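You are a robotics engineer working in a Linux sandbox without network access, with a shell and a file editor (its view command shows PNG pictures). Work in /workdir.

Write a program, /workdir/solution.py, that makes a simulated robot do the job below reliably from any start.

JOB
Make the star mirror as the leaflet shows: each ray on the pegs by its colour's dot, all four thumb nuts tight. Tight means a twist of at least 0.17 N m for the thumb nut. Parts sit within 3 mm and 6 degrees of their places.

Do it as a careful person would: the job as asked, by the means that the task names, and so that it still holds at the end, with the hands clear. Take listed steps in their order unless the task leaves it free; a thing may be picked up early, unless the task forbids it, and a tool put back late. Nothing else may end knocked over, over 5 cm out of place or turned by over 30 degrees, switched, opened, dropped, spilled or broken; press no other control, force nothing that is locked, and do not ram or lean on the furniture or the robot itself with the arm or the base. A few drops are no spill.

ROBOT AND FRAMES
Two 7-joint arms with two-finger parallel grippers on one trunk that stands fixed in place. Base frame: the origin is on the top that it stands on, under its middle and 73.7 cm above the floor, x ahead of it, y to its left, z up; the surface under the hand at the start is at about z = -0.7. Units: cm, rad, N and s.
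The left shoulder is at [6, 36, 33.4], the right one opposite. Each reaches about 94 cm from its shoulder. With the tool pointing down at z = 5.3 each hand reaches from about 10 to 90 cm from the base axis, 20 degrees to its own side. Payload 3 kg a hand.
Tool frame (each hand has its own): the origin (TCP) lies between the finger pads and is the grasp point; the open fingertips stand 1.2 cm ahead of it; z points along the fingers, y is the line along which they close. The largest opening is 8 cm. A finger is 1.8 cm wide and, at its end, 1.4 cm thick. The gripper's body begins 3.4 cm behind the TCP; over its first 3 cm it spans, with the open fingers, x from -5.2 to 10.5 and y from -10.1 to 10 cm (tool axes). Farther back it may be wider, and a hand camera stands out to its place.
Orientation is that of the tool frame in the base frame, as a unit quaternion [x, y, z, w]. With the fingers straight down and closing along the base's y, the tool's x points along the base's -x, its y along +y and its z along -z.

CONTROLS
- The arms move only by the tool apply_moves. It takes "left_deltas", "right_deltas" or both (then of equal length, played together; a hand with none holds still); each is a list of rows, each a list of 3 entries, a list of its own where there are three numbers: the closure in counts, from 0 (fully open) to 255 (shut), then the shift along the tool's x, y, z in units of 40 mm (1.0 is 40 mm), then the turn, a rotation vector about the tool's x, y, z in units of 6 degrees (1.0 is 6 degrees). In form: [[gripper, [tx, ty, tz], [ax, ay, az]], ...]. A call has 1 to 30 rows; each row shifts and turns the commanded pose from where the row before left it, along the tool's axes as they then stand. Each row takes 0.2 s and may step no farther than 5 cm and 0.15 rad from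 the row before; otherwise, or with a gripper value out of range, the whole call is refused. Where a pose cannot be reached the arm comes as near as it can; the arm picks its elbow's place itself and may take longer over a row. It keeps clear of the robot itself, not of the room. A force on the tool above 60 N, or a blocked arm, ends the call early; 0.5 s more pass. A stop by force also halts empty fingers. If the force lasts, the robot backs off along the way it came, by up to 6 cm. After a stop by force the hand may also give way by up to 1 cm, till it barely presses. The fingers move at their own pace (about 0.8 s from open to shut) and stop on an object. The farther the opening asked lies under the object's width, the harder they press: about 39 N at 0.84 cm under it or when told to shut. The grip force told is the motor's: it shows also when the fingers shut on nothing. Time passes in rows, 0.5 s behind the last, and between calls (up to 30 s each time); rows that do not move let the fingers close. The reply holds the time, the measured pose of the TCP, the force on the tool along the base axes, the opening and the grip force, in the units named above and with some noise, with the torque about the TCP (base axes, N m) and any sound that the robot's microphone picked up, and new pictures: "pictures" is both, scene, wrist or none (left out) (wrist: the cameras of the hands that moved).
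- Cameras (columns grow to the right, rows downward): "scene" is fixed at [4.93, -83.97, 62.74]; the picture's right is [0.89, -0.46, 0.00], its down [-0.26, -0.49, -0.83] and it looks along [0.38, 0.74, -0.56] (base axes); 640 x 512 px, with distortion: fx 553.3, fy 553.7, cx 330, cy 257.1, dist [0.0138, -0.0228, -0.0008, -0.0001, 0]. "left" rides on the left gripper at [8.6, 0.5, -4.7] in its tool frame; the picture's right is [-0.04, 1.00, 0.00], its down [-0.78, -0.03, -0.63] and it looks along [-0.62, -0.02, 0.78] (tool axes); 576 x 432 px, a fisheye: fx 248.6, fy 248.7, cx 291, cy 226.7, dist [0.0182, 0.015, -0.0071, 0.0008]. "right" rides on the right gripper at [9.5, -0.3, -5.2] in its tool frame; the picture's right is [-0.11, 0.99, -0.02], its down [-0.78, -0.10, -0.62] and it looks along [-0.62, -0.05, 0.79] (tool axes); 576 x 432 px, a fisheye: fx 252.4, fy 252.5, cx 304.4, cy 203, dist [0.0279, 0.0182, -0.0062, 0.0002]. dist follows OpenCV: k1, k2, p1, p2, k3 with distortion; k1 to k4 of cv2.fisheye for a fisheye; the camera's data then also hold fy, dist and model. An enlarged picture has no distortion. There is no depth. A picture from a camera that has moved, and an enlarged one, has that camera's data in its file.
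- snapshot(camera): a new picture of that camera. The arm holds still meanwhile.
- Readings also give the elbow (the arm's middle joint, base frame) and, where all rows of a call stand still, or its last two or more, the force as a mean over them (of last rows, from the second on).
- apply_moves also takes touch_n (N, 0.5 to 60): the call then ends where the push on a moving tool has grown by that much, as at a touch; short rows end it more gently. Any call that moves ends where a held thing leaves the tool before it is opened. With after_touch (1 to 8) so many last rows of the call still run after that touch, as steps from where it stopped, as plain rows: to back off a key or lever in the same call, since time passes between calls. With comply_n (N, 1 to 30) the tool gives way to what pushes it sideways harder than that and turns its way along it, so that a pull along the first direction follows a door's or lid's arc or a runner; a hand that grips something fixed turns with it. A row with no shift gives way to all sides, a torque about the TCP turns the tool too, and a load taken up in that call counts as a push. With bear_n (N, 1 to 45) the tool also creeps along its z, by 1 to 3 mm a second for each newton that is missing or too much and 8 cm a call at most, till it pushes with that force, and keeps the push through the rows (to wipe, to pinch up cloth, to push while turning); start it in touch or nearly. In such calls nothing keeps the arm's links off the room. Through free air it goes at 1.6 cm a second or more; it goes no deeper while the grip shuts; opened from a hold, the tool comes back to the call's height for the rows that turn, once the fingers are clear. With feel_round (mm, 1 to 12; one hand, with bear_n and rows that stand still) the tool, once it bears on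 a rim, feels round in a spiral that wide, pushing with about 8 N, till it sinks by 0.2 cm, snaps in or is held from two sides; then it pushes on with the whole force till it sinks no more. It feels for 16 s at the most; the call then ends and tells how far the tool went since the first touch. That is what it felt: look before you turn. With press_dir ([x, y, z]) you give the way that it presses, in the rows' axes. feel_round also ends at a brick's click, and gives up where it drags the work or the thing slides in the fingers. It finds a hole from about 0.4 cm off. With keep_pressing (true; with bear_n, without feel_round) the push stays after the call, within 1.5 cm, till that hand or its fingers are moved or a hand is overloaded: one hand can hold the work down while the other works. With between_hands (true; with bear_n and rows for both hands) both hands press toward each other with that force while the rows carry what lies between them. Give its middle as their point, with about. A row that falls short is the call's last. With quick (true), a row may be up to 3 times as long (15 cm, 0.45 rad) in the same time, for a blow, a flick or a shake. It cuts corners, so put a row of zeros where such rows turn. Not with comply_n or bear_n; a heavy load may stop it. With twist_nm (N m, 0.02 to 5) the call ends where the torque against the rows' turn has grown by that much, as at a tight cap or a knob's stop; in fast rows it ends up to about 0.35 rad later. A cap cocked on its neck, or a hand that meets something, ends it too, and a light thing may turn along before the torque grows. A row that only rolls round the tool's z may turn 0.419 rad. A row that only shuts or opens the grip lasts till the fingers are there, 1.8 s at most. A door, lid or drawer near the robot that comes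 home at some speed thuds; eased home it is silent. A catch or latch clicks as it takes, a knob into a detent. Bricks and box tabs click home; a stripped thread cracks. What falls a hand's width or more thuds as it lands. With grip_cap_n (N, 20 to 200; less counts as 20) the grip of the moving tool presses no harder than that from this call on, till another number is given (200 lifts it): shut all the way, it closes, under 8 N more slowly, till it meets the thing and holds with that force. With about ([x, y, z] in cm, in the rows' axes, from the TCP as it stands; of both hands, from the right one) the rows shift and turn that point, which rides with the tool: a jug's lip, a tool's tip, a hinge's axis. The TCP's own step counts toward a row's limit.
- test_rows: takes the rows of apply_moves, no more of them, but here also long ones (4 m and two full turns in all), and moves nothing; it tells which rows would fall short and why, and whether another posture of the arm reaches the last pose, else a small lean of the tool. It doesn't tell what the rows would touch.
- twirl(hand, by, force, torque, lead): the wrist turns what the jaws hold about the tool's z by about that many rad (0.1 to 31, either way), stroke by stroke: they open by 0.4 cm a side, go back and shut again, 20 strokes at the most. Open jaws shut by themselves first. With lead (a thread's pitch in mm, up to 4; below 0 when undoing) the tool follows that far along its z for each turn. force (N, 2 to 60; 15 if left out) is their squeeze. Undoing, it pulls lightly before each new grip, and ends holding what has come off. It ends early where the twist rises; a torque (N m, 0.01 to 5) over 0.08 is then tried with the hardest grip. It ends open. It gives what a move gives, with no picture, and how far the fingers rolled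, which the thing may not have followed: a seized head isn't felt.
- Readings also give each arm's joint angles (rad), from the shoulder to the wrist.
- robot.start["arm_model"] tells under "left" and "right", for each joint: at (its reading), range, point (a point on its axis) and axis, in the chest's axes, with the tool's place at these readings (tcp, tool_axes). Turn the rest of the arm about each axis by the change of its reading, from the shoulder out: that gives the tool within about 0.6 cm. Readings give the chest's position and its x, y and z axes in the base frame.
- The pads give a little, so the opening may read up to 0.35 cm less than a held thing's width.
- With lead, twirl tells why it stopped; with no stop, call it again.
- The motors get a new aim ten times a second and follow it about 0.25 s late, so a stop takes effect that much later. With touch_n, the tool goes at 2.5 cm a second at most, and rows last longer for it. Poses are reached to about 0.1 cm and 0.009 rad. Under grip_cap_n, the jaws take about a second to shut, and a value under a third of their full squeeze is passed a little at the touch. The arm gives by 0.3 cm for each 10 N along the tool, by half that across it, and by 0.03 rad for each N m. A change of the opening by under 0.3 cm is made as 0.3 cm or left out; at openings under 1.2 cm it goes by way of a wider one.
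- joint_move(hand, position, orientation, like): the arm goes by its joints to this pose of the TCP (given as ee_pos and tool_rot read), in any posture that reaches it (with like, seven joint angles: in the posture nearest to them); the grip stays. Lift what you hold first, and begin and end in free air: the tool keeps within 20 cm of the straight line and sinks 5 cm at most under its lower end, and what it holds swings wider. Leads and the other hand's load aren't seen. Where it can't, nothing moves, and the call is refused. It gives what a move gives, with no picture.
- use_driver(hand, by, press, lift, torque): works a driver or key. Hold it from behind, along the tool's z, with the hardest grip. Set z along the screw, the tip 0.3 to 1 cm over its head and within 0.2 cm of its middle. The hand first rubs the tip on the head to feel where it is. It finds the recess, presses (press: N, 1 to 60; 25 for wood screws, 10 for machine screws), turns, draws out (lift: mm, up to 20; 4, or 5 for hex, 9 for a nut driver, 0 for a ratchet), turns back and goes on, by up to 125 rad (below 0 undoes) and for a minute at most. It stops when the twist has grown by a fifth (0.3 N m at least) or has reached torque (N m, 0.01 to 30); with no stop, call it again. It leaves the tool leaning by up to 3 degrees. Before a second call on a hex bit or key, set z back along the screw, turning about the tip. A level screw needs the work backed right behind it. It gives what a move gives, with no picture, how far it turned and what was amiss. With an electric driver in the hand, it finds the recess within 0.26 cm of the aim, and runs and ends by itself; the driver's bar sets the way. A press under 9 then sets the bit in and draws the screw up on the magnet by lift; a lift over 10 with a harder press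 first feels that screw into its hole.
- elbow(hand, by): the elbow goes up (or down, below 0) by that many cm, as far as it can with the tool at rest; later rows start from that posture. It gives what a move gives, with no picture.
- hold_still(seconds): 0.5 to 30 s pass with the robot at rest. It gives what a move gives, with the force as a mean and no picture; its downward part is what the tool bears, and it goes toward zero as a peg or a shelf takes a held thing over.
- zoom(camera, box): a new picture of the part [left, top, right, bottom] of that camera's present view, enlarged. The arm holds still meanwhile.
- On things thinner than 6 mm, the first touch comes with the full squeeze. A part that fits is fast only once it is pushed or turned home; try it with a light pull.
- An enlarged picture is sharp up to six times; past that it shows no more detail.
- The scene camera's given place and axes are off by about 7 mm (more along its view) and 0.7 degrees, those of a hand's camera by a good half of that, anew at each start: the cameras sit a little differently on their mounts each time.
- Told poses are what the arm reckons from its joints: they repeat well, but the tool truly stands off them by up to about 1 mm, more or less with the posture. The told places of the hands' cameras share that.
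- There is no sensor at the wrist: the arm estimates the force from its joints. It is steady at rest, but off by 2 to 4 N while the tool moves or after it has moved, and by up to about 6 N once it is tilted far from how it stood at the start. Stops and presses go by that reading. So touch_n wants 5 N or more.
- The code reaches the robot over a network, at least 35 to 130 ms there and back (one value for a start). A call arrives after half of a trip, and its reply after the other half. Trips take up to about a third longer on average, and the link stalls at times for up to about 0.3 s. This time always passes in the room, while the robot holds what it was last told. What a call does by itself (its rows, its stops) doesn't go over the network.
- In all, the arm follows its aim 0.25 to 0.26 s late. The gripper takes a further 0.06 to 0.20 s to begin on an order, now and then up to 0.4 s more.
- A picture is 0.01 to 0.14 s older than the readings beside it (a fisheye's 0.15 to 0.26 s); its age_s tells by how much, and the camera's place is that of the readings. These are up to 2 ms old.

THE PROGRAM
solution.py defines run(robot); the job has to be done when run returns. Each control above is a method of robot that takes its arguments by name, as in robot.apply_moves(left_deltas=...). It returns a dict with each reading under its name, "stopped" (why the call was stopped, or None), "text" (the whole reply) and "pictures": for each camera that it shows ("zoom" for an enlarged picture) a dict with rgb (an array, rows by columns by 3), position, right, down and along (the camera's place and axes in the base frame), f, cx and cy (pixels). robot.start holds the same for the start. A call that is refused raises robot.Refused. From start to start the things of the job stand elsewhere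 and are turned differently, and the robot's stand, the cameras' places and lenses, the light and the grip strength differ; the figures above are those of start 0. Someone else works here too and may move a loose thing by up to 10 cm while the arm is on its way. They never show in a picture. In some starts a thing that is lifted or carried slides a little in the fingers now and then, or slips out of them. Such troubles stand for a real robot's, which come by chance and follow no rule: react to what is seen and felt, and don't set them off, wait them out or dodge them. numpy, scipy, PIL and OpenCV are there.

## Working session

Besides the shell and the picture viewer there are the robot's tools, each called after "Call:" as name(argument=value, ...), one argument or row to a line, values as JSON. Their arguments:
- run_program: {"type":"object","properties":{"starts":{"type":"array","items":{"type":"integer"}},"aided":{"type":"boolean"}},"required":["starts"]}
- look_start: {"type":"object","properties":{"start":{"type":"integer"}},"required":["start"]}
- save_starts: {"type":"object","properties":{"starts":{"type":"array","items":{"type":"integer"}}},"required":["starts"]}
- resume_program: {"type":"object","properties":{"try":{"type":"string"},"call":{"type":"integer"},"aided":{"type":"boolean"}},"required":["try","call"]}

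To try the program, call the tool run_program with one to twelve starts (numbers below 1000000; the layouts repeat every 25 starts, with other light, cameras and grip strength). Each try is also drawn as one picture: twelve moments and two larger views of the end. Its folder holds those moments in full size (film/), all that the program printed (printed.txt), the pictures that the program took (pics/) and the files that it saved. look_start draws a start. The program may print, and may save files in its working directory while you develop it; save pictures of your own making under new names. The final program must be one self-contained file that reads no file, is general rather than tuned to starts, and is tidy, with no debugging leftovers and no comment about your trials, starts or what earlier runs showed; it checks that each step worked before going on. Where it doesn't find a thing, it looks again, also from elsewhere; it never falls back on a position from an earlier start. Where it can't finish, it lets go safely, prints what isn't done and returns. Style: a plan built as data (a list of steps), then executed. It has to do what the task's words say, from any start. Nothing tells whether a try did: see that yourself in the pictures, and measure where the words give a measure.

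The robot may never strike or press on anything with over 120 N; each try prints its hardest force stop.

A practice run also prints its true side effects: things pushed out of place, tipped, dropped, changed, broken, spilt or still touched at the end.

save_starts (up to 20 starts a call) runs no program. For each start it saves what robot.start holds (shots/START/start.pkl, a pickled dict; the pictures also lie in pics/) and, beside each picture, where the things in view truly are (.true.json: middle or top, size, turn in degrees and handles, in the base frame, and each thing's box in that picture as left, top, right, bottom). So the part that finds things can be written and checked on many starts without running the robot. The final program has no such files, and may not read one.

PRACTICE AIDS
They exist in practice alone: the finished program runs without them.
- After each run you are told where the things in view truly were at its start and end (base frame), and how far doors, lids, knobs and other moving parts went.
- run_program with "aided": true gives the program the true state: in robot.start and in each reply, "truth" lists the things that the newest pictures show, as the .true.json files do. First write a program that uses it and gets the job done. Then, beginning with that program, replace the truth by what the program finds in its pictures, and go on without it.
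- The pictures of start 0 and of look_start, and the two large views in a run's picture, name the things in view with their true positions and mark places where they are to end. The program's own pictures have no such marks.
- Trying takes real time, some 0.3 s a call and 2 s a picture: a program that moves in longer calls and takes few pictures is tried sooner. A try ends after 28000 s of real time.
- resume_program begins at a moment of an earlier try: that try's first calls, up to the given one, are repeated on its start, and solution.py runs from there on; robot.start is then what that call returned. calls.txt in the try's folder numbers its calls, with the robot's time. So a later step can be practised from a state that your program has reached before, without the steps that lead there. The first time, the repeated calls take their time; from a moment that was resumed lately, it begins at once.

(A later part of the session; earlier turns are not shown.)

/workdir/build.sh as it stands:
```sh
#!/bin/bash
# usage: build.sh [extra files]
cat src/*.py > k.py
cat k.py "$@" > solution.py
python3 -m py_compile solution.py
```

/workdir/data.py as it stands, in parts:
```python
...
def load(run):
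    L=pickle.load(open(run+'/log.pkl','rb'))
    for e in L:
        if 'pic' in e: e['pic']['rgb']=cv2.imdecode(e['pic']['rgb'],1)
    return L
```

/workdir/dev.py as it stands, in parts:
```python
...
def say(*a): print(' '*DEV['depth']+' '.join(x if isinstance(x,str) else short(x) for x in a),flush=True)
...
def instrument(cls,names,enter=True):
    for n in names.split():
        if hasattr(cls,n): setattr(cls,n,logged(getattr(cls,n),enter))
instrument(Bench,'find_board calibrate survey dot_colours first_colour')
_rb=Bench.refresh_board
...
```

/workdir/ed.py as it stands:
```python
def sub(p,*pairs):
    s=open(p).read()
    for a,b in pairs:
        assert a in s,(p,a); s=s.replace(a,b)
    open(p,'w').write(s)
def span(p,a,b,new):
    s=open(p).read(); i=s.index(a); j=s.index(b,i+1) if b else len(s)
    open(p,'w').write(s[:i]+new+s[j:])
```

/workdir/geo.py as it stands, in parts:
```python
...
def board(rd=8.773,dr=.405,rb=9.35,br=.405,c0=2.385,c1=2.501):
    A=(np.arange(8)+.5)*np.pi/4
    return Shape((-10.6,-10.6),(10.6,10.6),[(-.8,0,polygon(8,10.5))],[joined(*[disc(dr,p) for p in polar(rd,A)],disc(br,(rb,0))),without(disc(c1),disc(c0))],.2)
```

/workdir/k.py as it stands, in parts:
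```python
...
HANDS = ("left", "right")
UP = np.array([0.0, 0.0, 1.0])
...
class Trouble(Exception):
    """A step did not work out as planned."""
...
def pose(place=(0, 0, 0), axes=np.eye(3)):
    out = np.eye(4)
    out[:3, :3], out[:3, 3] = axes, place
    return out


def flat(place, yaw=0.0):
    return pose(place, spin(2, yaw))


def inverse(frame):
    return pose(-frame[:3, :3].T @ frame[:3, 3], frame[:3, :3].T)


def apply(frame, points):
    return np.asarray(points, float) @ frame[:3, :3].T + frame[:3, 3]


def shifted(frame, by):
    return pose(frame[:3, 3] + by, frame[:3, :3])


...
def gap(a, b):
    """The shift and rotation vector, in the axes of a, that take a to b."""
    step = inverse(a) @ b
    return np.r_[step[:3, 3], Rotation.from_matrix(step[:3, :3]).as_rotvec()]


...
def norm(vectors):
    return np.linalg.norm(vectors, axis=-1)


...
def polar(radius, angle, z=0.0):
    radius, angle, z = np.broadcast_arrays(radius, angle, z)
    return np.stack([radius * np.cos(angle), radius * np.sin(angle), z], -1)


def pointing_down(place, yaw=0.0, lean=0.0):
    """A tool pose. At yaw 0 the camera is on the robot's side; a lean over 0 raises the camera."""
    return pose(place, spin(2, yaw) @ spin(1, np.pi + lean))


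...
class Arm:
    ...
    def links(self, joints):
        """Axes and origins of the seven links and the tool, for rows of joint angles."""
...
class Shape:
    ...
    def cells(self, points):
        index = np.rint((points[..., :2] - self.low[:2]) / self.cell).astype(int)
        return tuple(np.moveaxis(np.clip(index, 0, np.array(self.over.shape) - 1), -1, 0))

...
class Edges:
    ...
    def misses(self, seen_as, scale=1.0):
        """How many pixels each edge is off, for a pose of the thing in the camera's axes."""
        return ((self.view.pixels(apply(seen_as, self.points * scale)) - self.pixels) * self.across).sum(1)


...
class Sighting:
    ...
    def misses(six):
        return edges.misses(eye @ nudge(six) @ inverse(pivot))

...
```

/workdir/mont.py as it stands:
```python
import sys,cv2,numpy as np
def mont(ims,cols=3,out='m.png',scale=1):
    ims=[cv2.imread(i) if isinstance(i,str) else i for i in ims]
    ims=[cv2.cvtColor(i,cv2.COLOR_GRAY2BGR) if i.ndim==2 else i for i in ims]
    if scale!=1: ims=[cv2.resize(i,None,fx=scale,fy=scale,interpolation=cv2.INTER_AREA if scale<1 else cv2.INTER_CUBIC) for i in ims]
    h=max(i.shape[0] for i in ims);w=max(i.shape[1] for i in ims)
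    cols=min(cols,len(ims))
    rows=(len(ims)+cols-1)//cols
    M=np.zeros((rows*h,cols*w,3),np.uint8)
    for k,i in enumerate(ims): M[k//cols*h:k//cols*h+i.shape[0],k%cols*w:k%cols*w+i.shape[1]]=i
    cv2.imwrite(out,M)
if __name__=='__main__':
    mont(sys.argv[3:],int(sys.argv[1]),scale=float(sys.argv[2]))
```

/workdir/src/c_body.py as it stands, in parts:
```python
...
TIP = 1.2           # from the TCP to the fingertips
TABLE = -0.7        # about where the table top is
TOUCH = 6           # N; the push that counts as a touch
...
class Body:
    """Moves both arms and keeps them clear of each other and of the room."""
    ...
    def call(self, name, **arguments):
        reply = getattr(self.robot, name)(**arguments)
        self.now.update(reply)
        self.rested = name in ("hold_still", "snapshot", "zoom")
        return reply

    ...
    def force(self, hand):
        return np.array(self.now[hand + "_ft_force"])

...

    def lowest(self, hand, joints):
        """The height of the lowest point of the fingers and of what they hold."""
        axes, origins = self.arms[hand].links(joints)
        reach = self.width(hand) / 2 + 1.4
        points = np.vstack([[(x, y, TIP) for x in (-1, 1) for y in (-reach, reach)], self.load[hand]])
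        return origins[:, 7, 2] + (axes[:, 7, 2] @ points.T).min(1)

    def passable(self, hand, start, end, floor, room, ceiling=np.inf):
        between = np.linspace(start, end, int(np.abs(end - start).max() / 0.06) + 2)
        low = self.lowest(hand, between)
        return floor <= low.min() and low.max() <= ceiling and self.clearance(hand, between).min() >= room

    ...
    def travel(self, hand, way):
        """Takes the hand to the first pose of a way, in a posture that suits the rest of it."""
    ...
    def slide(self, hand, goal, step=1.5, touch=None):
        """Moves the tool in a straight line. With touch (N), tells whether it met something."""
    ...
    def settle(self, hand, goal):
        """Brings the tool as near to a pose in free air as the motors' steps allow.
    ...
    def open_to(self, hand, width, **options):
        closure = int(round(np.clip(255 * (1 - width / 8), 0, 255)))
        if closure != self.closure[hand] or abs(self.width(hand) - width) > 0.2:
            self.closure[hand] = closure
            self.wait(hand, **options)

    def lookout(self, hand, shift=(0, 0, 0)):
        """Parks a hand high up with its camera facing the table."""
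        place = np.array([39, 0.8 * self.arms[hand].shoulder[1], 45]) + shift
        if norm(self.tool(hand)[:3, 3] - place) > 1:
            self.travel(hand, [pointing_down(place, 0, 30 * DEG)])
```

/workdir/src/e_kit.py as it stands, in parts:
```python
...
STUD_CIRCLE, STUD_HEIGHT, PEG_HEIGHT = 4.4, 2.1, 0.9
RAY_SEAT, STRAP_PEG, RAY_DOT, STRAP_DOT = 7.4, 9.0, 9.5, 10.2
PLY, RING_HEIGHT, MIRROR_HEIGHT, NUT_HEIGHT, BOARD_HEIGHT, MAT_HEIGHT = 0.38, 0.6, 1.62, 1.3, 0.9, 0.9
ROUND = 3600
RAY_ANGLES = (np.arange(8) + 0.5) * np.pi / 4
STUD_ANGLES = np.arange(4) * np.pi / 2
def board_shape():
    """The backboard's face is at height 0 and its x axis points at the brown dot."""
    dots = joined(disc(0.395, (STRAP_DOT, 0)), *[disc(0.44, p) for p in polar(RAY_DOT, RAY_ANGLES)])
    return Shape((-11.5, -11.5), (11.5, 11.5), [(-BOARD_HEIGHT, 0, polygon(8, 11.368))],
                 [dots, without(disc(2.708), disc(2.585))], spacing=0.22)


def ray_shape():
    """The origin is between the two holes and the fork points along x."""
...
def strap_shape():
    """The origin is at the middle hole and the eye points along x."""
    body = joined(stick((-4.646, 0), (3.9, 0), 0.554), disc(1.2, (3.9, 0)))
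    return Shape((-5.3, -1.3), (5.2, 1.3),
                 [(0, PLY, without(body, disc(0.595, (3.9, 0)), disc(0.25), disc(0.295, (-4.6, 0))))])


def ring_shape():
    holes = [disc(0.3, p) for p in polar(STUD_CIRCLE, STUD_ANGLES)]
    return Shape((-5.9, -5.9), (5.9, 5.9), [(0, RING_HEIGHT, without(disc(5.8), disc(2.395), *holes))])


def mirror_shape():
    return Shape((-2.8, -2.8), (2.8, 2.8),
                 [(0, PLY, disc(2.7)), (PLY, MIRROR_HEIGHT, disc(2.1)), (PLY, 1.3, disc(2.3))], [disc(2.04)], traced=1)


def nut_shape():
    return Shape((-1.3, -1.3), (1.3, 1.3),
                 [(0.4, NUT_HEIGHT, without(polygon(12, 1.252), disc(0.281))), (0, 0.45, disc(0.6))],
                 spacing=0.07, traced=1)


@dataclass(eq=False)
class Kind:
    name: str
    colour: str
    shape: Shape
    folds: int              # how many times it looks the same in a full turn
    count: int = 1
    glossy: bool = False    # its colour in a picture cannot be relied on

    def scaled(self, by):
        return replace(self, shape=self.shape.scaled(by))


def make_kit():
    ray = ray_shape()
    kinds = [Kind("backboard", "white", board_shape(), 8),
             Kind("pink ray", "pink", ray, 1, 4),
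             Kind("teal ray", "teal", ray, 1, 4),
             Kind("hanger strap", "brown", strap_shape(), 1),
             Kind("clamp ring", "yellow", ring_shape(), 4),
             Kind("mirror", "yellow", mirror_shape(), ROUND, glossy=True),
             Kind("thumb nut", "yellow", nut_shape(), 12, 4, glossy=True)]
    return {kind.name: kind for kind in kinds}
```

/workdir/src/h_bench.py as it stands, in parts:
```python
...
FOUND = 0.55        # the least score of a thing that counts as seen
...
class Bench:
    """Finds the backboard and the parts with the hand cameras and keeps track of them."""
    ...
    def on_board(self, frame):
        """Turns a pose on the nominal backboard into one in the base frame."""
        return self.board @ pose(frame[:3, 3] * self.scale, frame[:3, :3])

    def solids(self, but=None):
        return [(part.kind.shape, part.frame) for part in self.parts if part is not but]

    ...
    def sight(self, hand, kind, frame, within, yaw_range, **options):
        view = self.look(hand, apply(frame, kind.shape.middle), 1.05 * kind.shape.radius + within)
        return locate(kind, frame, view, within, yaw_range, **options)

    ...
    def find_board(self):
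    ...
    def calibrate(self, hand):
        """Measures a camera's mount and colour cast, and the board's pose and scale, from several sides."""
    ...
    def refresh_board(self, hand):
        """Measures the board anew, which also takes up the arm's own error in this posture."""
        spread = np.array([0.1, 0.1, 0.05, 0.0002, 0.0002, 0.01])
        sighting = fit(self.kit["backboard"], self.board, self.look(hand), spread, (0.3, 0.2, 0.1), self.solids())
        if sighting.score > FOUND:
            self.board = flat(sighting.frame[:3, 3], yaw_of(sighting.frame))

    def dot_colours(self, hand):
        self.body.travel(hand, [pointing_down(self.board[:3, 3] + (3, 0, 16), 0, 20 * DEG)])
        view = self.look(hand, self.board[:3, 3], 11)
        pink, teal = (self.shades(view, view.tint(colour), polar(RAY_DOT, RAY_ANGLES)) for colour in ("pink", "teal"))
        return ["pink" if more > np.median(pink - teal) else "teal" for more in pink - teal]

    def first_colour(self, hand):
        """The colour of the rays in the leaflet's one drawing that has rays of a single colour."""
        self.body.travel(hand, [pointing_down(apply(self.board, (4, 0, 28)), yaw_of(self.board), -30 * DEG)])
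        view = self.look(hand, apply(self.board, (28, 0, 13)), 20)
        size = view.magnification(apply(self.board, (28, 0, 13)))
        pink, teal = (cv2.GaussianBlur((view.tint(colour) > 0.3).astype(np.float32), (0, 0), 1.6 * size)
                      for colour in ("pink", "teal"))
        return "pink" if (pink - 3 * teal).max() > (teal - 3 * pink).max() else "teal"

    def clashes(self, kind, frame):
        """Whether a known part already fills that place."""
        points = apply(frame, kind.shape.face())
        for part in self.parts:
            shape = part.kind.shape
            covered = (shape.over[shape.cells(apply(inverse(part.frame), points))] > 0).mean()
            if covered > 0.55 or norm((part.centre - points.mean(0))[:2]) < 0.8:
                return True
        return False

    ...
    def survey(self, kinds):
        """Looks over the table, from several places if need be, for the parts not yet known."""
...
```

```bash
cd /workdir && sed 's/<[^>]*> -> /-> /; s/ d \[.*\]//' runs/011_start50/log.txt | cut -c1-130; tail -15 runs/011_start35/log.txt | cut -c1-160; grep -v locate runs/011_start32/log.txt | head -14 | cut -c1-120; ls runs/011_start50/pics | head -30 | tr '\n' ' '
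```

```text
find_board  @3 #2
 locate #8 backboard -> S0.85<36.36 -3.50 -0.36 y4.7 t0.2> 0.2s
calibrate  left @7 #8
 locate #11 backboard -> S0.99<36.64 -4.22 0.10 y4.4 t0.4> 0.1s
 locate #14 backboard -> S0.94<36.65 -4.15 0.35 y4.4 t0.4> 0.1s
 locate #17 backboard -> S0.97<36.67 -3.92 0.29 y4.4 t0.4> 0.1s
 locate #20 backboard -> S0.98<36.56 -3.84 0.34 y4.4 t0.4> 0.1s
 locate #23 backboard -> S0.98<36.86 -4.04 0.33 y4.4 t0.4> 0.1s
 locate #26 backboard -> S0.96<36.65 -4.04 0.37 y4.4 t0.4> 0.1s
   #30 apply_moves stopped in row 11 (left hand): the force on the tool changed by as much as was asked; the commanded   <36.74 -3
<36.75 -3.87 1.04 y4.4 t0.0> 21.0413
calibrate  right @40 #33
 locate #36 backboard -> S0.99<36.58 -4.21 0.92 y4.6 t0.2> 0.1s
 locate #39 backboard -> S0.97<36.60 -4.18 0.92 y4.6 t0.2> 0.1s
 locate #42 backboard -> S0.97<36.65 -4.19 0.94 y4.6 t0.2> 0.1s
 locate #45 backboard -> S0.98<37.08 -4.11 0.94 y4.6 t0.2> 0.1s
 locate #48 backboard -> S0.98<36.37 -3.77 0.92 y4.6 t0.3> 0.1s
 locate #51 backboard -> S0.97<36.64 -4.22 0.95 y4.6 t0.2> 0.1s
   #55 apply_moves stopped in row 12 (right hand): the force on the tool changed by as much as was asked; the commanded  <36.78 -3
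<36.80 -3.81 1.11 y4.3 t0.0> 21.0369
dot_colours  right @69 #56
 -> [pink teal pink teal pink teal pink teal]
first_colour  right @71 #59
 -> teal
survey  [pink ray teal ray hanger strap clamp ring mirror thumb nut] @79 #64
 locate #67 pink ray -> S0.91<44.65 -29.76 0.86 y16.0 t0.6> 0.1s
 locate #68 teal ray -> S0.91<32.09 -22.12 0.85 y-165.8 t1.8> 0.1s
 locate #69 teal ray -> S0.91<33.01 -29.74 0.87 y-173.6 t0.5> 0.1s
 locate #70 teal ray -> S0.83<43.58 -21.02 0.89 y-0.7 t0.3> 0.1s
 locate #71 hanger strap -> S0.27<53.30 -19.67 0.44 y-81.1 t23.4> 1.3s
 locate #72 hanger strap -> S0.27<52.51 -16.89 1.99 y-81.0 t23.8> 1.4s
 locate #73 hanger strap -> S0.27<52.49 -13.75 1.42 y-78.6 t27.6> 1.4s
 locate #74 clamp ring -> S0.89<46.44 -37.99 0.97 y-12.3 t0.1> 0.3s
 locate #75 mirror -> S0.84<27.02 -41.51 0.27 y4.3 t0.3> 0.1s
 locate #77 pink ray -> S0.91<26.97 21.25 0.71 y14.7 t3.5> 0.1s
 locate #78 pink ray -> S0.83<43.88 14.58 0.66 y170.2 t1.0> 0.1s
 locate #79 pink ray -> S0.82<26.84 13.73 0.58 y9.7 t1.2> 0.1s
 locate #80 teal ray -> S0.90<40.87 22.19 0.73 y14.8 t0.3> 0.1s
 locate #81 hanger strap -> S0.91<41.26 31.89 1.11 y158.3 t2.5> 0.1s
 locate #82 thumb nut -> S0.96<31.41 30.23 0.37 y-17.2 t1.5> 0.1s
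 locate #83 thumb nut -> S0.80<24.60 34.89 0.31 y19.0 t0.4> 0.1s
 locate #84 thumb nut -> S0.80<28.53 39.09 -0.57 y-13.4 t1.4> 0.1s
 locate #85 thumb nut -> S0.27<32.01 23.99 0.97 y39.8 t46.5> 1.1s
 locate #91 thumb nut -> S0.87<10.03 25.40 -0.51 y-17.9 t0.0> 0.1s
pink ray<44.65 -29.76 0.86 y16.0 t0.6> [ 45.67 -29.47   1.04]
teal ray<32.09 -22.12 0.85 y-165.8 t1.8> [ 31.06 -22.39   1.02]
teal ray<33.01 -29.74 0.87 y-173.6 t0.5> [ 31.95 -29.86   1.05]
teal ray<43.58 -21.02 0.89 y-0.7 t0.3> [ 44.64 -21.03   1.06]
clamp ring<46.44 -37.99 0.97 y-12.3 t0.1> [ 46.44 -37.99   1.24]
mirror<27.02 -41.51 0.27 y4.3 t0.3> [ 27.02 -41.5    1.02]
pink ray<26.97 21.25 0.71 y14.7 t3.5> [28.   21.53  0.88]
pink ray<43.88 14.58 0.66 y170.2 t1.0> [42.83 14.76  0.83]
pink ray<26.84 13.73 0.58 y9.7 t1.2> [27.89 13.91  0.75]
teal ray<40.87 22.19 0.73 y14.8 t0.3> [41.9  22.46  0.9 ]
hanger strap<41.26 31.89 1.11 y158.3 t2.5> [41.31 31.86  1.29]
thumb nut<31.41 30.23 0.37 y-17.2 t1.5> [31.43 30.22  0.97]
thumb nut<24.60 34.89 0.31 y19.0 t0.4> [24.61 34.89  0.91]
thumb nut<28.53 39.09 -0.57 y-13.4 t1.4> [28.55 39.09  0.03]
thumb nut<10.03 25.40 -0.51 y-17.9 t0.0> [10.03 25.4   0.09]
END 82.46481609344482 79.5
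    try: main(robot)
         ~~~~^^^^^^^
  File "solution.py", line 1159, in run
    if h==near: bench.dot_colours(h); bench.first_colour(h)
                                      ~~~~~~~~~~~~~~~~~~^^^
  File "solution.py", line 1112, in g
    try: r=f(*a,**k)
           ~^^^^^^^^
  File "solution.py", line 1048, in first_colour
    self.body.travel(hand, [pointing_down(apply(self.board, (4, 0, 28)), yaw_of(self.board), -30 * DEG)])
    ~~~~~~~~~~~~~~~~^^^^^^^^^^^^^^^^^^^^^^^^^^^^^^^^^^^^^^^^^^^^^^^^^^^^^^^^^^^^^^^^^^^^^^^^^^^^^^^^^^^^^
  File "solution.py", line 352, in travel
    raise Trouble(f"the {hand} arm finds no clear way to {np.round(way[0][:3, 3])}")
<run_path>.Trouble: the left arm finds no clear way to [37. 25. 29.]
END 61.35310077667236 96.0
find_board  @3 #2
calibrate  right @7 #8
   #32 apply_moves stopped in row 13 (right hand): the force on the tool changed by as much as was asked; the commanded 
<33.11 18.29 0.97 y10.1 t0.0> 21.3256
calibrate  left @46 #35
   #57 apply_moves stopped in row 14 (left hand): the force on the tool changed by as much as was asked; the commanded  
<33.09 18.29 0.94 y9.9 t0.0> 21.2642
dot_colours  left @76 #58
 -> [teal pink teal pink teal pink teal pink]
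first_colour  left @79 #61
 -> teal
survey  [pink ray teal ray hanger strap clamp ring mirror thumb nut] @85 #66
pink ray<45.65 -5.63 0.75 y-157.6 t0.5> [44.65 -6.04  0.93]
teal ray<30.56 -0.65 0.70 y179.8 t0.2> [29.48 -0.65  0.88]
000_left.json 000_left.png 000_right.json 000_right.png 000_scene.json 000_scene.png 007_left.json 007_left.png 008_right.json 008_right.png 009_zoom.json 009_zoom.png 012_zoom.json 012_zoom.png 016_zoom.json 016_zoom.png 019_zoom.json 019_zoom.png 023_zoom.json 023_zoom.png 027_zoom.json 027_zoom.png 030_zoom.json 030_zoom.png 043_zoom.json 043_zoom.png 046_zoom.json 046_zoom.png 050_zoom.json 050_zoom.png 
```

```bash
cd /workdir && ls runs/011_start50/pics/*.png | sed -n 19,22p; ls runs/011_start32/pics/*.png | sed -n 19,22p; python3 mont.py 2 1.4 $(ls runs/011_start50/pics/*.png | sed -n 20p) $(ls runs/011_start32/pics/*.png | sed -n 20p); head -12 runs/011_start50/calls.txt | cut -c1-150
```

```text
runs/011_start50/pics/070_zoom.png
runs/011_start50/pics/074_zoom.png
runs/011_start50/pics/079_zoom.png
runs/011_start50/pics/080_zoom.png
runs/011_start32/pics/074_zoom.png
runs/011_start32/pics/078_zoom.png
runs/011_start32/pics/082_zoom.png
runs/011_start32/pics/083_zoom.png
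1 1.8 s apply_moves
2 2.6 s apply_moves
3 4.5 s joint_move
4 6.4 s joint_move
5 7.2 s apply_moves
6 7.4 s snapshot
7 7.6 s snapshot
8 7.8 s zoom
9 10.6 s joint_move
10 11.4 s apply_moves
11 11.5 s zoom
12 13.1 s joint_move
```

View /workdir/m.png

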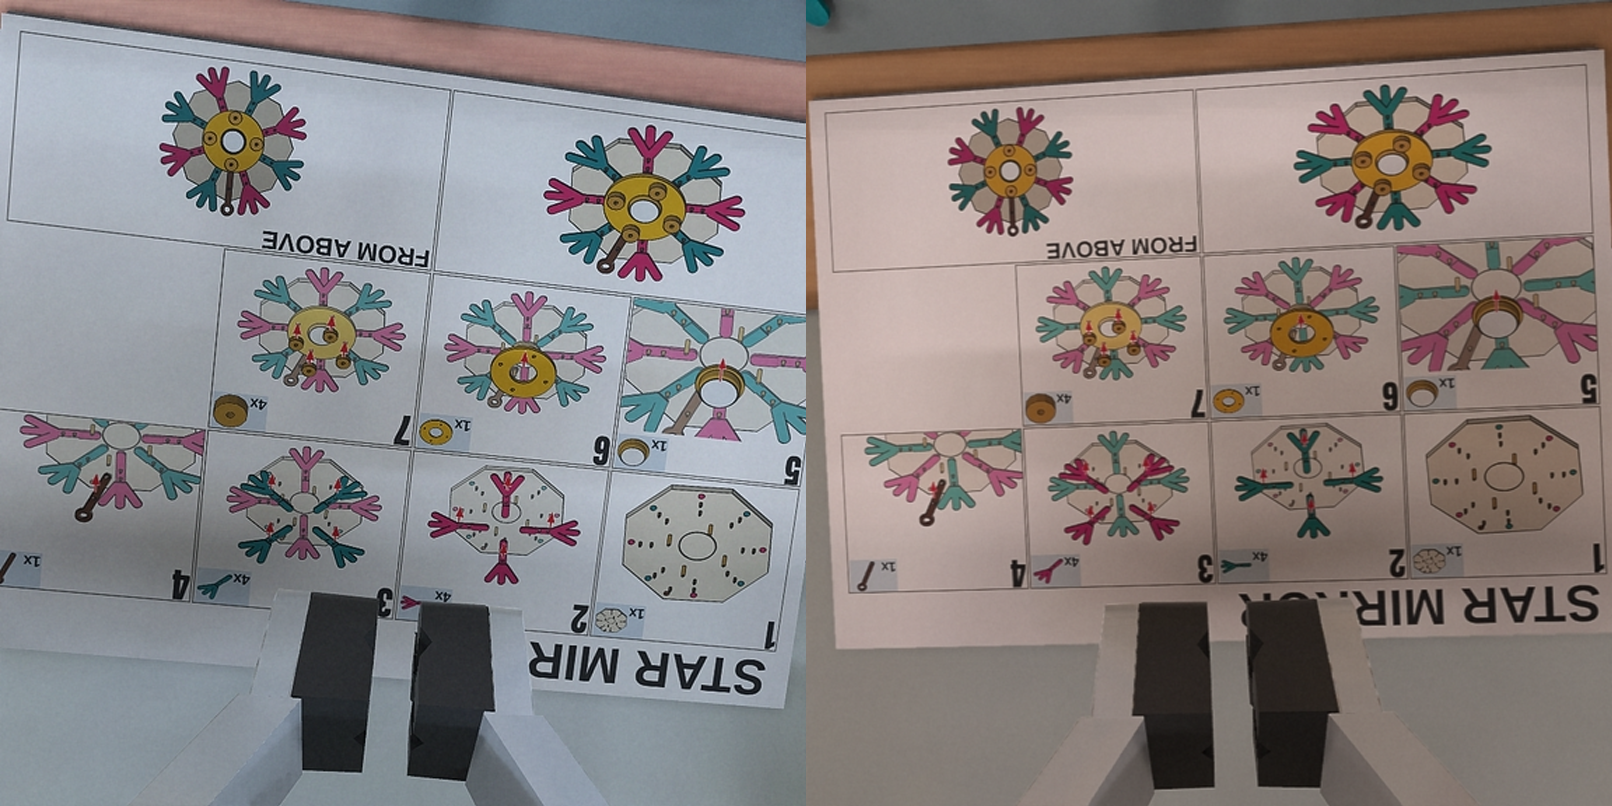

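```bash
cd /workdir && python3 - <<'E'
from ed import *
span('src/h_bench.py','    def first_colour','    def clashes','')
span('src/e_kit.py','@dataclass(eq=False)',None,'''@dataclass
class Grip:
    """A way to hold a part, in the part's frame."""
    place: tuple            # between the fingertips
    yaw: float
    width: float
    highest: float          # the fingertips hold the part up to this height
    cost: float = 0.0

    def tool(self, scale, lean=0.0):
        reach = TIP * np.cos(lean) + FINGER_WIDTH / 2 * abs(np.sin(lean))
        return pointing_down(np.multiply(self.place, scale) + reach * UP, self.yaw, lean)


def both_ways(place, yaw, *rest):
    return [Grip(place, yaw + turn, *rest) for turn in (0, np.pi)]


@dataclass(eq=False)
class Kind:
    name: str
    colour: str
    shape: Shape
    folds: int              # how many times it looks the same in a full turn
    grips: list = ()
    caught: float = 0.0     # within this height over its seat, the pegs or studs are through its holes
    count: int = 1
    glossy: bool = False    # its colour in a picture cannot be relied on

    def scaled(self, by):
        return replace(self, shape=self.shape.scaled(by))


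def make_kit():
    ray = ray_shape()
    ray_grips = both_ways((0.25, 0, -0.25), 0, 1.33, 0.06) + both_ways((-1.85, 0, -0.2), 0, 1.33, 0.18, 2)
    strap_grips = both_ways((-0.5, 0, -0.2), 0, 1.11, 0.18)
    ring_grips = both_ways(polar(4.0, np.pi / 4, 0.05), -np.pi / 4, 3.55, 0.3)
    kinds = [Kind("backboard", "white", board_shape(), 8),
             Kind("pink ray", "pink", ray, 1, ray_grips, 0.55, count=4),
             Kind("teal ray", "teal", ray, 1, ray_grips, 0.55, count=4),
             Kind("hanger strap", "brown", strap_shape(), 1, strap_grips, 0.55),
             Kind("clamp ring", "yellow", ring_shape(), 4, ring_grips, 1.5),
             Kind("mirror", "yellow", mirror_shape(), ROUND, [Grip((0, 0, 0.55), 0, 4.6, 1.0)], 0.25, glossy=True),
             Kind("thumb nut", "yellow", nut_shape(), 12, [Grip((0, 0, 0.5), np.pi / 12, 2.42, 1.0)], 1.0,
                  count=4, glossy=True)]
    return {kind.name: kind for kind in kinds}


''')
sub('src/c_body.py',("TABLE = -0.7 ","FINGER_WIDTH, FINGER_DEPTH = 1.8, 1.4\nTABLE = -0.7 "),("self.width(hand) / 2 + 1.4","self.width(hand) / 2 + FINGER_DEPTH"))
E
cat > src/i_work.py <<'E'
# ---------------------------------------------------------------- handling parts

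SPARE = 0.4         # the gap between each open finger and the part
HOVER = 6.0         # the height from which a hand comes down


def turns(folds):
    count = min(folds, 12)
    return [flat((0, 0, 0), 2 * np.pi * k / count) for k in range(count)]


def backed(tool, by):
    return tool @ pose((0, 0, -by))


def other_hand(hand):
    return HANDS[hand == "left"]


@dataclass
class Move:
    """How a part gets from where it lies to a target."""
    hand: str
    grip: Grip
    hold: np.ndarray        # the tool's pose in the part's frame
    turn: np.ndarray        # by how much the part is turned against the target, as its symmetry allows


class Fitter:
    """Picks parts up and puts them in place."""

    def __init__(self, body, bench):
        self.body, self.bench = body, bench

    def crowding(self, part, tool, width):
        """A cost for open fingers that come near other things or near a grip that failed."""
        cost = sum(4 * max(0, 1 - norm(gap(miss, tool)[:2]) / 1.5 - 1.2 * norm(np.cross(miss[:3, 1], tool[:3, 1])))
                   for miss in part.misses)
        for margin, price in ((0.1, 8), (0.5, 1)):
            x, y = np.meshgrid(np.linspace(-1, 1, 7) * (FINGER_WIDTH / 2 + margin),
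                               width / 2 + np.linspace(0, 1, 7) * (SPARE + FINGER_DEPTH + margin))
            tips = apply(tool, [np.stack([x, side * y, TIP + 0 * x], -1) for side in (-1, 1)])
            for shape, frame in self.bench.solids(but=part):
                points = apply(inverse(frame), tips)
                cost += price * (shape.over[shape.cells(points)] > points[..., 2]).any()
        return cost

    def effort(self, hand, way):
        stances = self.body.stances(hand, way, 1)
        return stances[0][0] if stances else np.inf

    def choose(self, part, target, folds, leans):
        """The best hand and grip for taking a part to a target, or None."""
        scale, best = self.bench.scale, (np.inf, None)
        hands = sorted(HANDS, key=lambda hand: norm(part.centre - self.body.arms[hand].shoulder))
        for lean, hand, grip in itertools.product(leans, hands, part.kind.grips):
            cost, hold = grip.cost + 12 * abs(lean) + 1.5 * hands.index(hand), grip.tool(scale, lean)
            if cost >= best[0]:
                continue
            picks = []
            for turn in turns(part.kind.folds):
                tool = part.frame @ turn @ hold
                picks.append((self.crowding(part, tool, grip.width * scale)
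                              + self.effort(hand, [backed(tool, HOVER), tool]), turn))
            pick_cost, pick = min(picks, key=lambda p: p[0])
            if cost + pick_cost >= best[0]:
                continue
            put_cost, put = min(((self.effort(hand, self.way_down(target @ turn @ hold)), turn)
                                 for turn in turns(folds)), key=lambda p: p[0])
            if cost + pick_cost + put_cost < best[0]:
                best = cost + pick_cost + put_cost, Move(hand, grip, pick @ hold, put @ inverse(pick))
        return best[1]

    @staticmethod
    def way_down(tool):
        return [shifted(tool, HOVER * UP), tool]

    def check_place(self, hand, part, within, yaw_range):
        """Looks at a loose part again; forgets it if it is no longer there."""
        sighting = self.bench.sight(hand, part.kind, part.frame, within, yaw_range, tilts=(0.3,),
                                    others=self.bench.solids(but=part))
        if sighting.score < FOUND:
            self.bench.parts.remove(part)
            raise Trouble(f"the {part.kind.name} is no longer where it was")
        moved, part.frame = gap(part.frame, sighting.frame), sighting.frame
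        return moved

    def pick(self, part, move):
        body, hand, scale = self.body, move.hand, self.bench.scale
        width = move.grip.width * scale
        body.lookout(other_hand(hand))
        body.open_to(hand, width + 2 * SPARE)
        body.travel(hand, [backed(part.frame @ move.hold, height) for height in (HOVER, 0)])
        self.check_place(hand, part, 1.2, 0.15)
        low = part.kind.shape.high[2] - move.grip.place[2] + 1.0
        for _ in range(3):
            body.settle(hand, backed(part.frame @ move.hold, low))
            if norm(self.check_place(hand, part, 0.6, 0)[:3]) < 0.15:
                break
        tool = part.frame @ move.hold
        part.misses.append(tool)
        body.slide(hand, backed(body.settle(hand, backed(tool, low)), -low), 0.2, TOUCH)
        if -gap(tool, body.tool(hand))[2] > (move.grip.highest - move.grip.place[2]) * scale:
            raise Trouble(f"a finger met something beside the {part.kind.name}")
        body.open_to(hand, 0)
        if abs(body.width(hand) - width + 0.1) > 0.3:
            body.open_to(hand, width + 2 * SPARE)
            raise Trouble(f"the fingers did not close on the {part.kind.name}")
        self.carry(hand, part, move.hold)
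        body.slide(hand, shifted(body.aim[hand], (HOVER - 0.5) * UP), 1.0)

    def carry(self, hand, part, hold):
        self.body.load[hand] = apply(inverse(hold), part.kind.shape.points[::10])

    def check_hold(self, part, move):
        """Measures how the part sits in the fingers now."""
        body, hand = self.body, move.hand
        if body.width(hand) < move.grip.width * self.bench.scale - 0.6:
            raise Trouble(f"the {part.kind.name} slipped out of the fingers")
        sighting = self.bench.sight(hand, part.kind, body.tool(hand) @ inverse(move.hold), 0.8, 0.1, tilts=(0.3,))
        if sighting.score < FOUND:
            raise Trouble(f"the {part.kind.name} does not sit in the fingers as it should")
        move.hold = inverse(sighting.frame) @ body.tool(hand)
        self.carry(hand, part, move.hold)

    def insert(self, part, move, seat, floor):
        """Lowers a held part onto its pegs or studs, with the fingertips no lower than floor."""
        body, bench, hand = self.body, self.bench, move.hand

        def goal():
            return bench.on_board(seat) @ move.turn @ move.hold

        self.check_hold(part, move)
        body.travel(hand, self.way_down(goal()))
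        bench.refresh_board(hand)
        caught = part.kind.caught * bench.scale
        for _ in range(3):
            body.settle(hand, shifted(goal(), (caught + 1.8) * UP))
            self.check_hold(part, move)
            aim = body.settle(hand, shifted(goal(), (caught + 1.8) * UP))
            room = body.fingertips(hand)[:, 2].min() - bench.board[2, 3] - floor * bench.scale
            body.slide(hand, shifted(aim, -min(caught + 1.85, room) * UP), 0.15, TOUCH)
            if body.tool(hand)[2, 3] - goal()[2, 3] < caught:
                return
        raise Trouble(f"the {part.kind.name} does not go onto its seat")

    def release(self, part, move):
        body, hand = self.body, move.hand
        part.frame = body.tool(hand) @ inverse(move.hold)
        body.open_to(hand, move.grip.width * self.bench.scale + 0.45)
        body.load[hand] = np.zeros((0, 3))
        body.slide(hand, shifted(body.aim[hand], HOVER * UP), 1.0)


E
python3 - <<'E'
from ed import *
span('src/c_body.py','    def lowest','    def passable','''    def tip_corners(self, hand):
        reach = self.width(hand) / 2 + FINGER_DEPTH
        return np.array([(x * FINGER_WIDTH / 2, y * reach, TIP) for x in (-1, 1) for y in (-1, 1)])

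    def fingertips(self, hand):
        return apply(self.tool(hand), self.tip_corners(hand))

    def lowest(self, hand, joints):
        """The height of the lowest point of the fingers and of what they hold."""
        axes, origins = self.arms[hand].links(joints)
        return origins[:, 7, 2] + (axes[:, 7, 2] @ np.vstack([self.tip_corners(hand), self.load[hand]]).T).min(1)

''')
sub('dev.py',("instrument(Bench,'find_board calibrate survey dot_colours first_colour')","""instrument(Bench,'find_board calibrate survey dot_colours')
instrument(Fitter,'choose pick insert release press tighten set_down relay recover fit_part')
_ot=Body.open_to
def ot(self,hand,w,**k):
    _ot(self,hand,w,**k)
    if w==0: say('closed',self.width(hand),self.now[hand+'_grip_force'],self.force(hand),self.tool(hand))
Body.open_to=ot"""))
E
cat > x1.py <<'E'
@wrapped
def run(robot):
    body=Body(robot); bench=Bench(body); F=Fitter(body,bench)
    for h in HANDS: body.slide(h,shifted(body.tool(h),UP*(36-body.tool(h)[2,3])),4)
    bench.find_board()
    near=HANDS[int(bench.board[1,3]<0)]
    for h in sorted(HANDS,key=lambda h:h==near):
        bench.calibrate(h); say(bench.board,'%.4f'%(bench.scale*22.736))
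        if h==near: cols=bench.dot_colours(h)
        body.lookout(h); body.open_to(h,8)
    bench.survey(list(bench.kit.values())[1:])
    steps=[(cols[k]+' ray',flat(polar(RAY_SEAT,RAY_ANGLES[k]),RAY_ANGLES[k]),1,-.1) for k in (0,2,4,6,1,3,5,7)]
    steps+=[('hanger strap',flat((STRAP_PEG,0,0)),1,-.1),('mirror',flat((0,0,0),np.pi/4),4,0),('clamp ring',flat((0,0,PLY)),4,MIRROR_HEIGHT+.1)]
    steps+=[('thumb nut',flat(polar(STUD_CIRCLE,a,PLY+RING_HEIGHT)),12,MIRROR_HEIGHT+.1) for a in STUD_ANGLES[:2]]
    for name,seat,folds,floor in steps:
        part=[p for p in bench.parts if p.kind.name==name and p.seat is None][0]
        m=F.choose(part,bench.on_board(seat),folds,(0,.17,-.17) if name!='thumb nut' else (0,))
        F.pick(part,m); F.insert(part,m,seat,floor)
        say('at',gap(bench.on_board(seat)@m.turn,body.tool(m.hand)@inverse(m.hold)),body.force(m.hand))
        if name=='thumb nut':
            for k in range(5):
                r=body.call('twirl',hand=m.hand,by=31,force=20,torque=.25,lead=.8)
                body.aim[m.hand]=body.tool(m.hand)
                bench.sight(m.hand,part.kind,shifted(bench.on_board(seat),UP*((body.tool(m.hand)@inverse(m.hold))[2,3]-bench.on_board(seat)[2,3])),.8,3,tilts=(.3,))
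        F.release(part,m)
        s=bench.sight(m.hand,part.kind,bench.on_board(seat)@m.turn,.8,.1*part.kind.folds,tilts=(.2,),others=bench.solids(but=part))
        part.frame=s.frame; part.seat=seat
        body.lookout(m.hand)
E
./build.sh dev.py x1.py
```

```text
(no output)
```

Call:
run_program(
  starts=[29],
)

```text
start 29: the program ran to its end; ended at 727 s after 413 calls; force stops 0; side effects: none; picture: runs/012_start29/film.png
truly, at the start (base frame, cm): forked ray middle [33.7, 22.7, 1.6], turned -5.0 degrees; forked ray middle [34.7, 30.9, 1.6], turned -14.0 degrees; forked ray middle [48.2, 21.1, 1.6], turned 5.0 degrees; forked ray middle [29.1, -13.9, 1.6], turned -24.0 degrees; forked ray middle [49.5, 29.5, 1.6], turned 159.0 degrees; forked ray middle [27.9, -22.1, 1.6], turned 168.0 degrees; forked ray middle [42.2, -23.9, 1.6], turned -1.0 degrees; forked ray middle [42.8, -15.9, 1.6], turned -8.0 degrees; hanger strap middle [51.1, 39.2, 1.6], turned -70.0 degrees; round mirror middle [27.6, -34.5, 1.5], turned -120.0 degrees; clamp ring middle [40.8, -34.0, 1.7], turned -107.0 degrees; thumb nut middle [31.2, 39.9, 1.3], turned 88.0 degrees; thumb nut middle [36.3, 41.4, 1.3], turned -161.0 degrees; thumb nut middle [38.7, 36.0, 1.3], turned -40.0 degrees; thumb nut middle [53.1, 46.9, 0.4], turned -80.0 degrees; leaflet middle [65.2, -4.1, 13.5], turned -98.0 degrees
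truly, at the end (base frame, cm): forked ray middle [30.5, 1.3, 1.7], turned -166.0 degrees; forked ray middle [45.6, -0.6, 1.7], turned -30.0 degrees; forked ray middle [40.6, -4.5, 1.7], turned -75.0 degrees; forked ray middle [34.4, -3.7, 1.7], turned -120.0 degrees; forked ray middle [36.3, 11.5, 1.7], turned 105.0 degrees; forked ray middle [31.2, 7.5, 1.7], turned 150.0 degrees; forked ray middle [46.4, 5.6, 1.7], turned 14.0 degrees; forked ray middle [42.6, 10.6, 1.7], turned 60.0 degrees; hanger strap middle [47.1, 2.4, 1.7], turned -97.0 degrees; round mirror middle [38.6, 3.4, 2.3], turned -98.0 degrees; clamp ring middle [38.5, 3.4, 2.2], turned -97.0 degrees; thumb nut middle [31.2, 39.9, 1.3], turned 88.0 degrees; thumb nut middle [42.7, 2.9, 3.1], turned -101.0 degrees; thumb nut middle [38.7, 36.0, 1.3], turned -40.0 degrees; thumb nut middle [53.1, 46.9, 0.4], turned -80.0 degrees; eight-sided backboard middle [38.5, 3.5, 2.1], turned -97.0 degrees
CRASH
```

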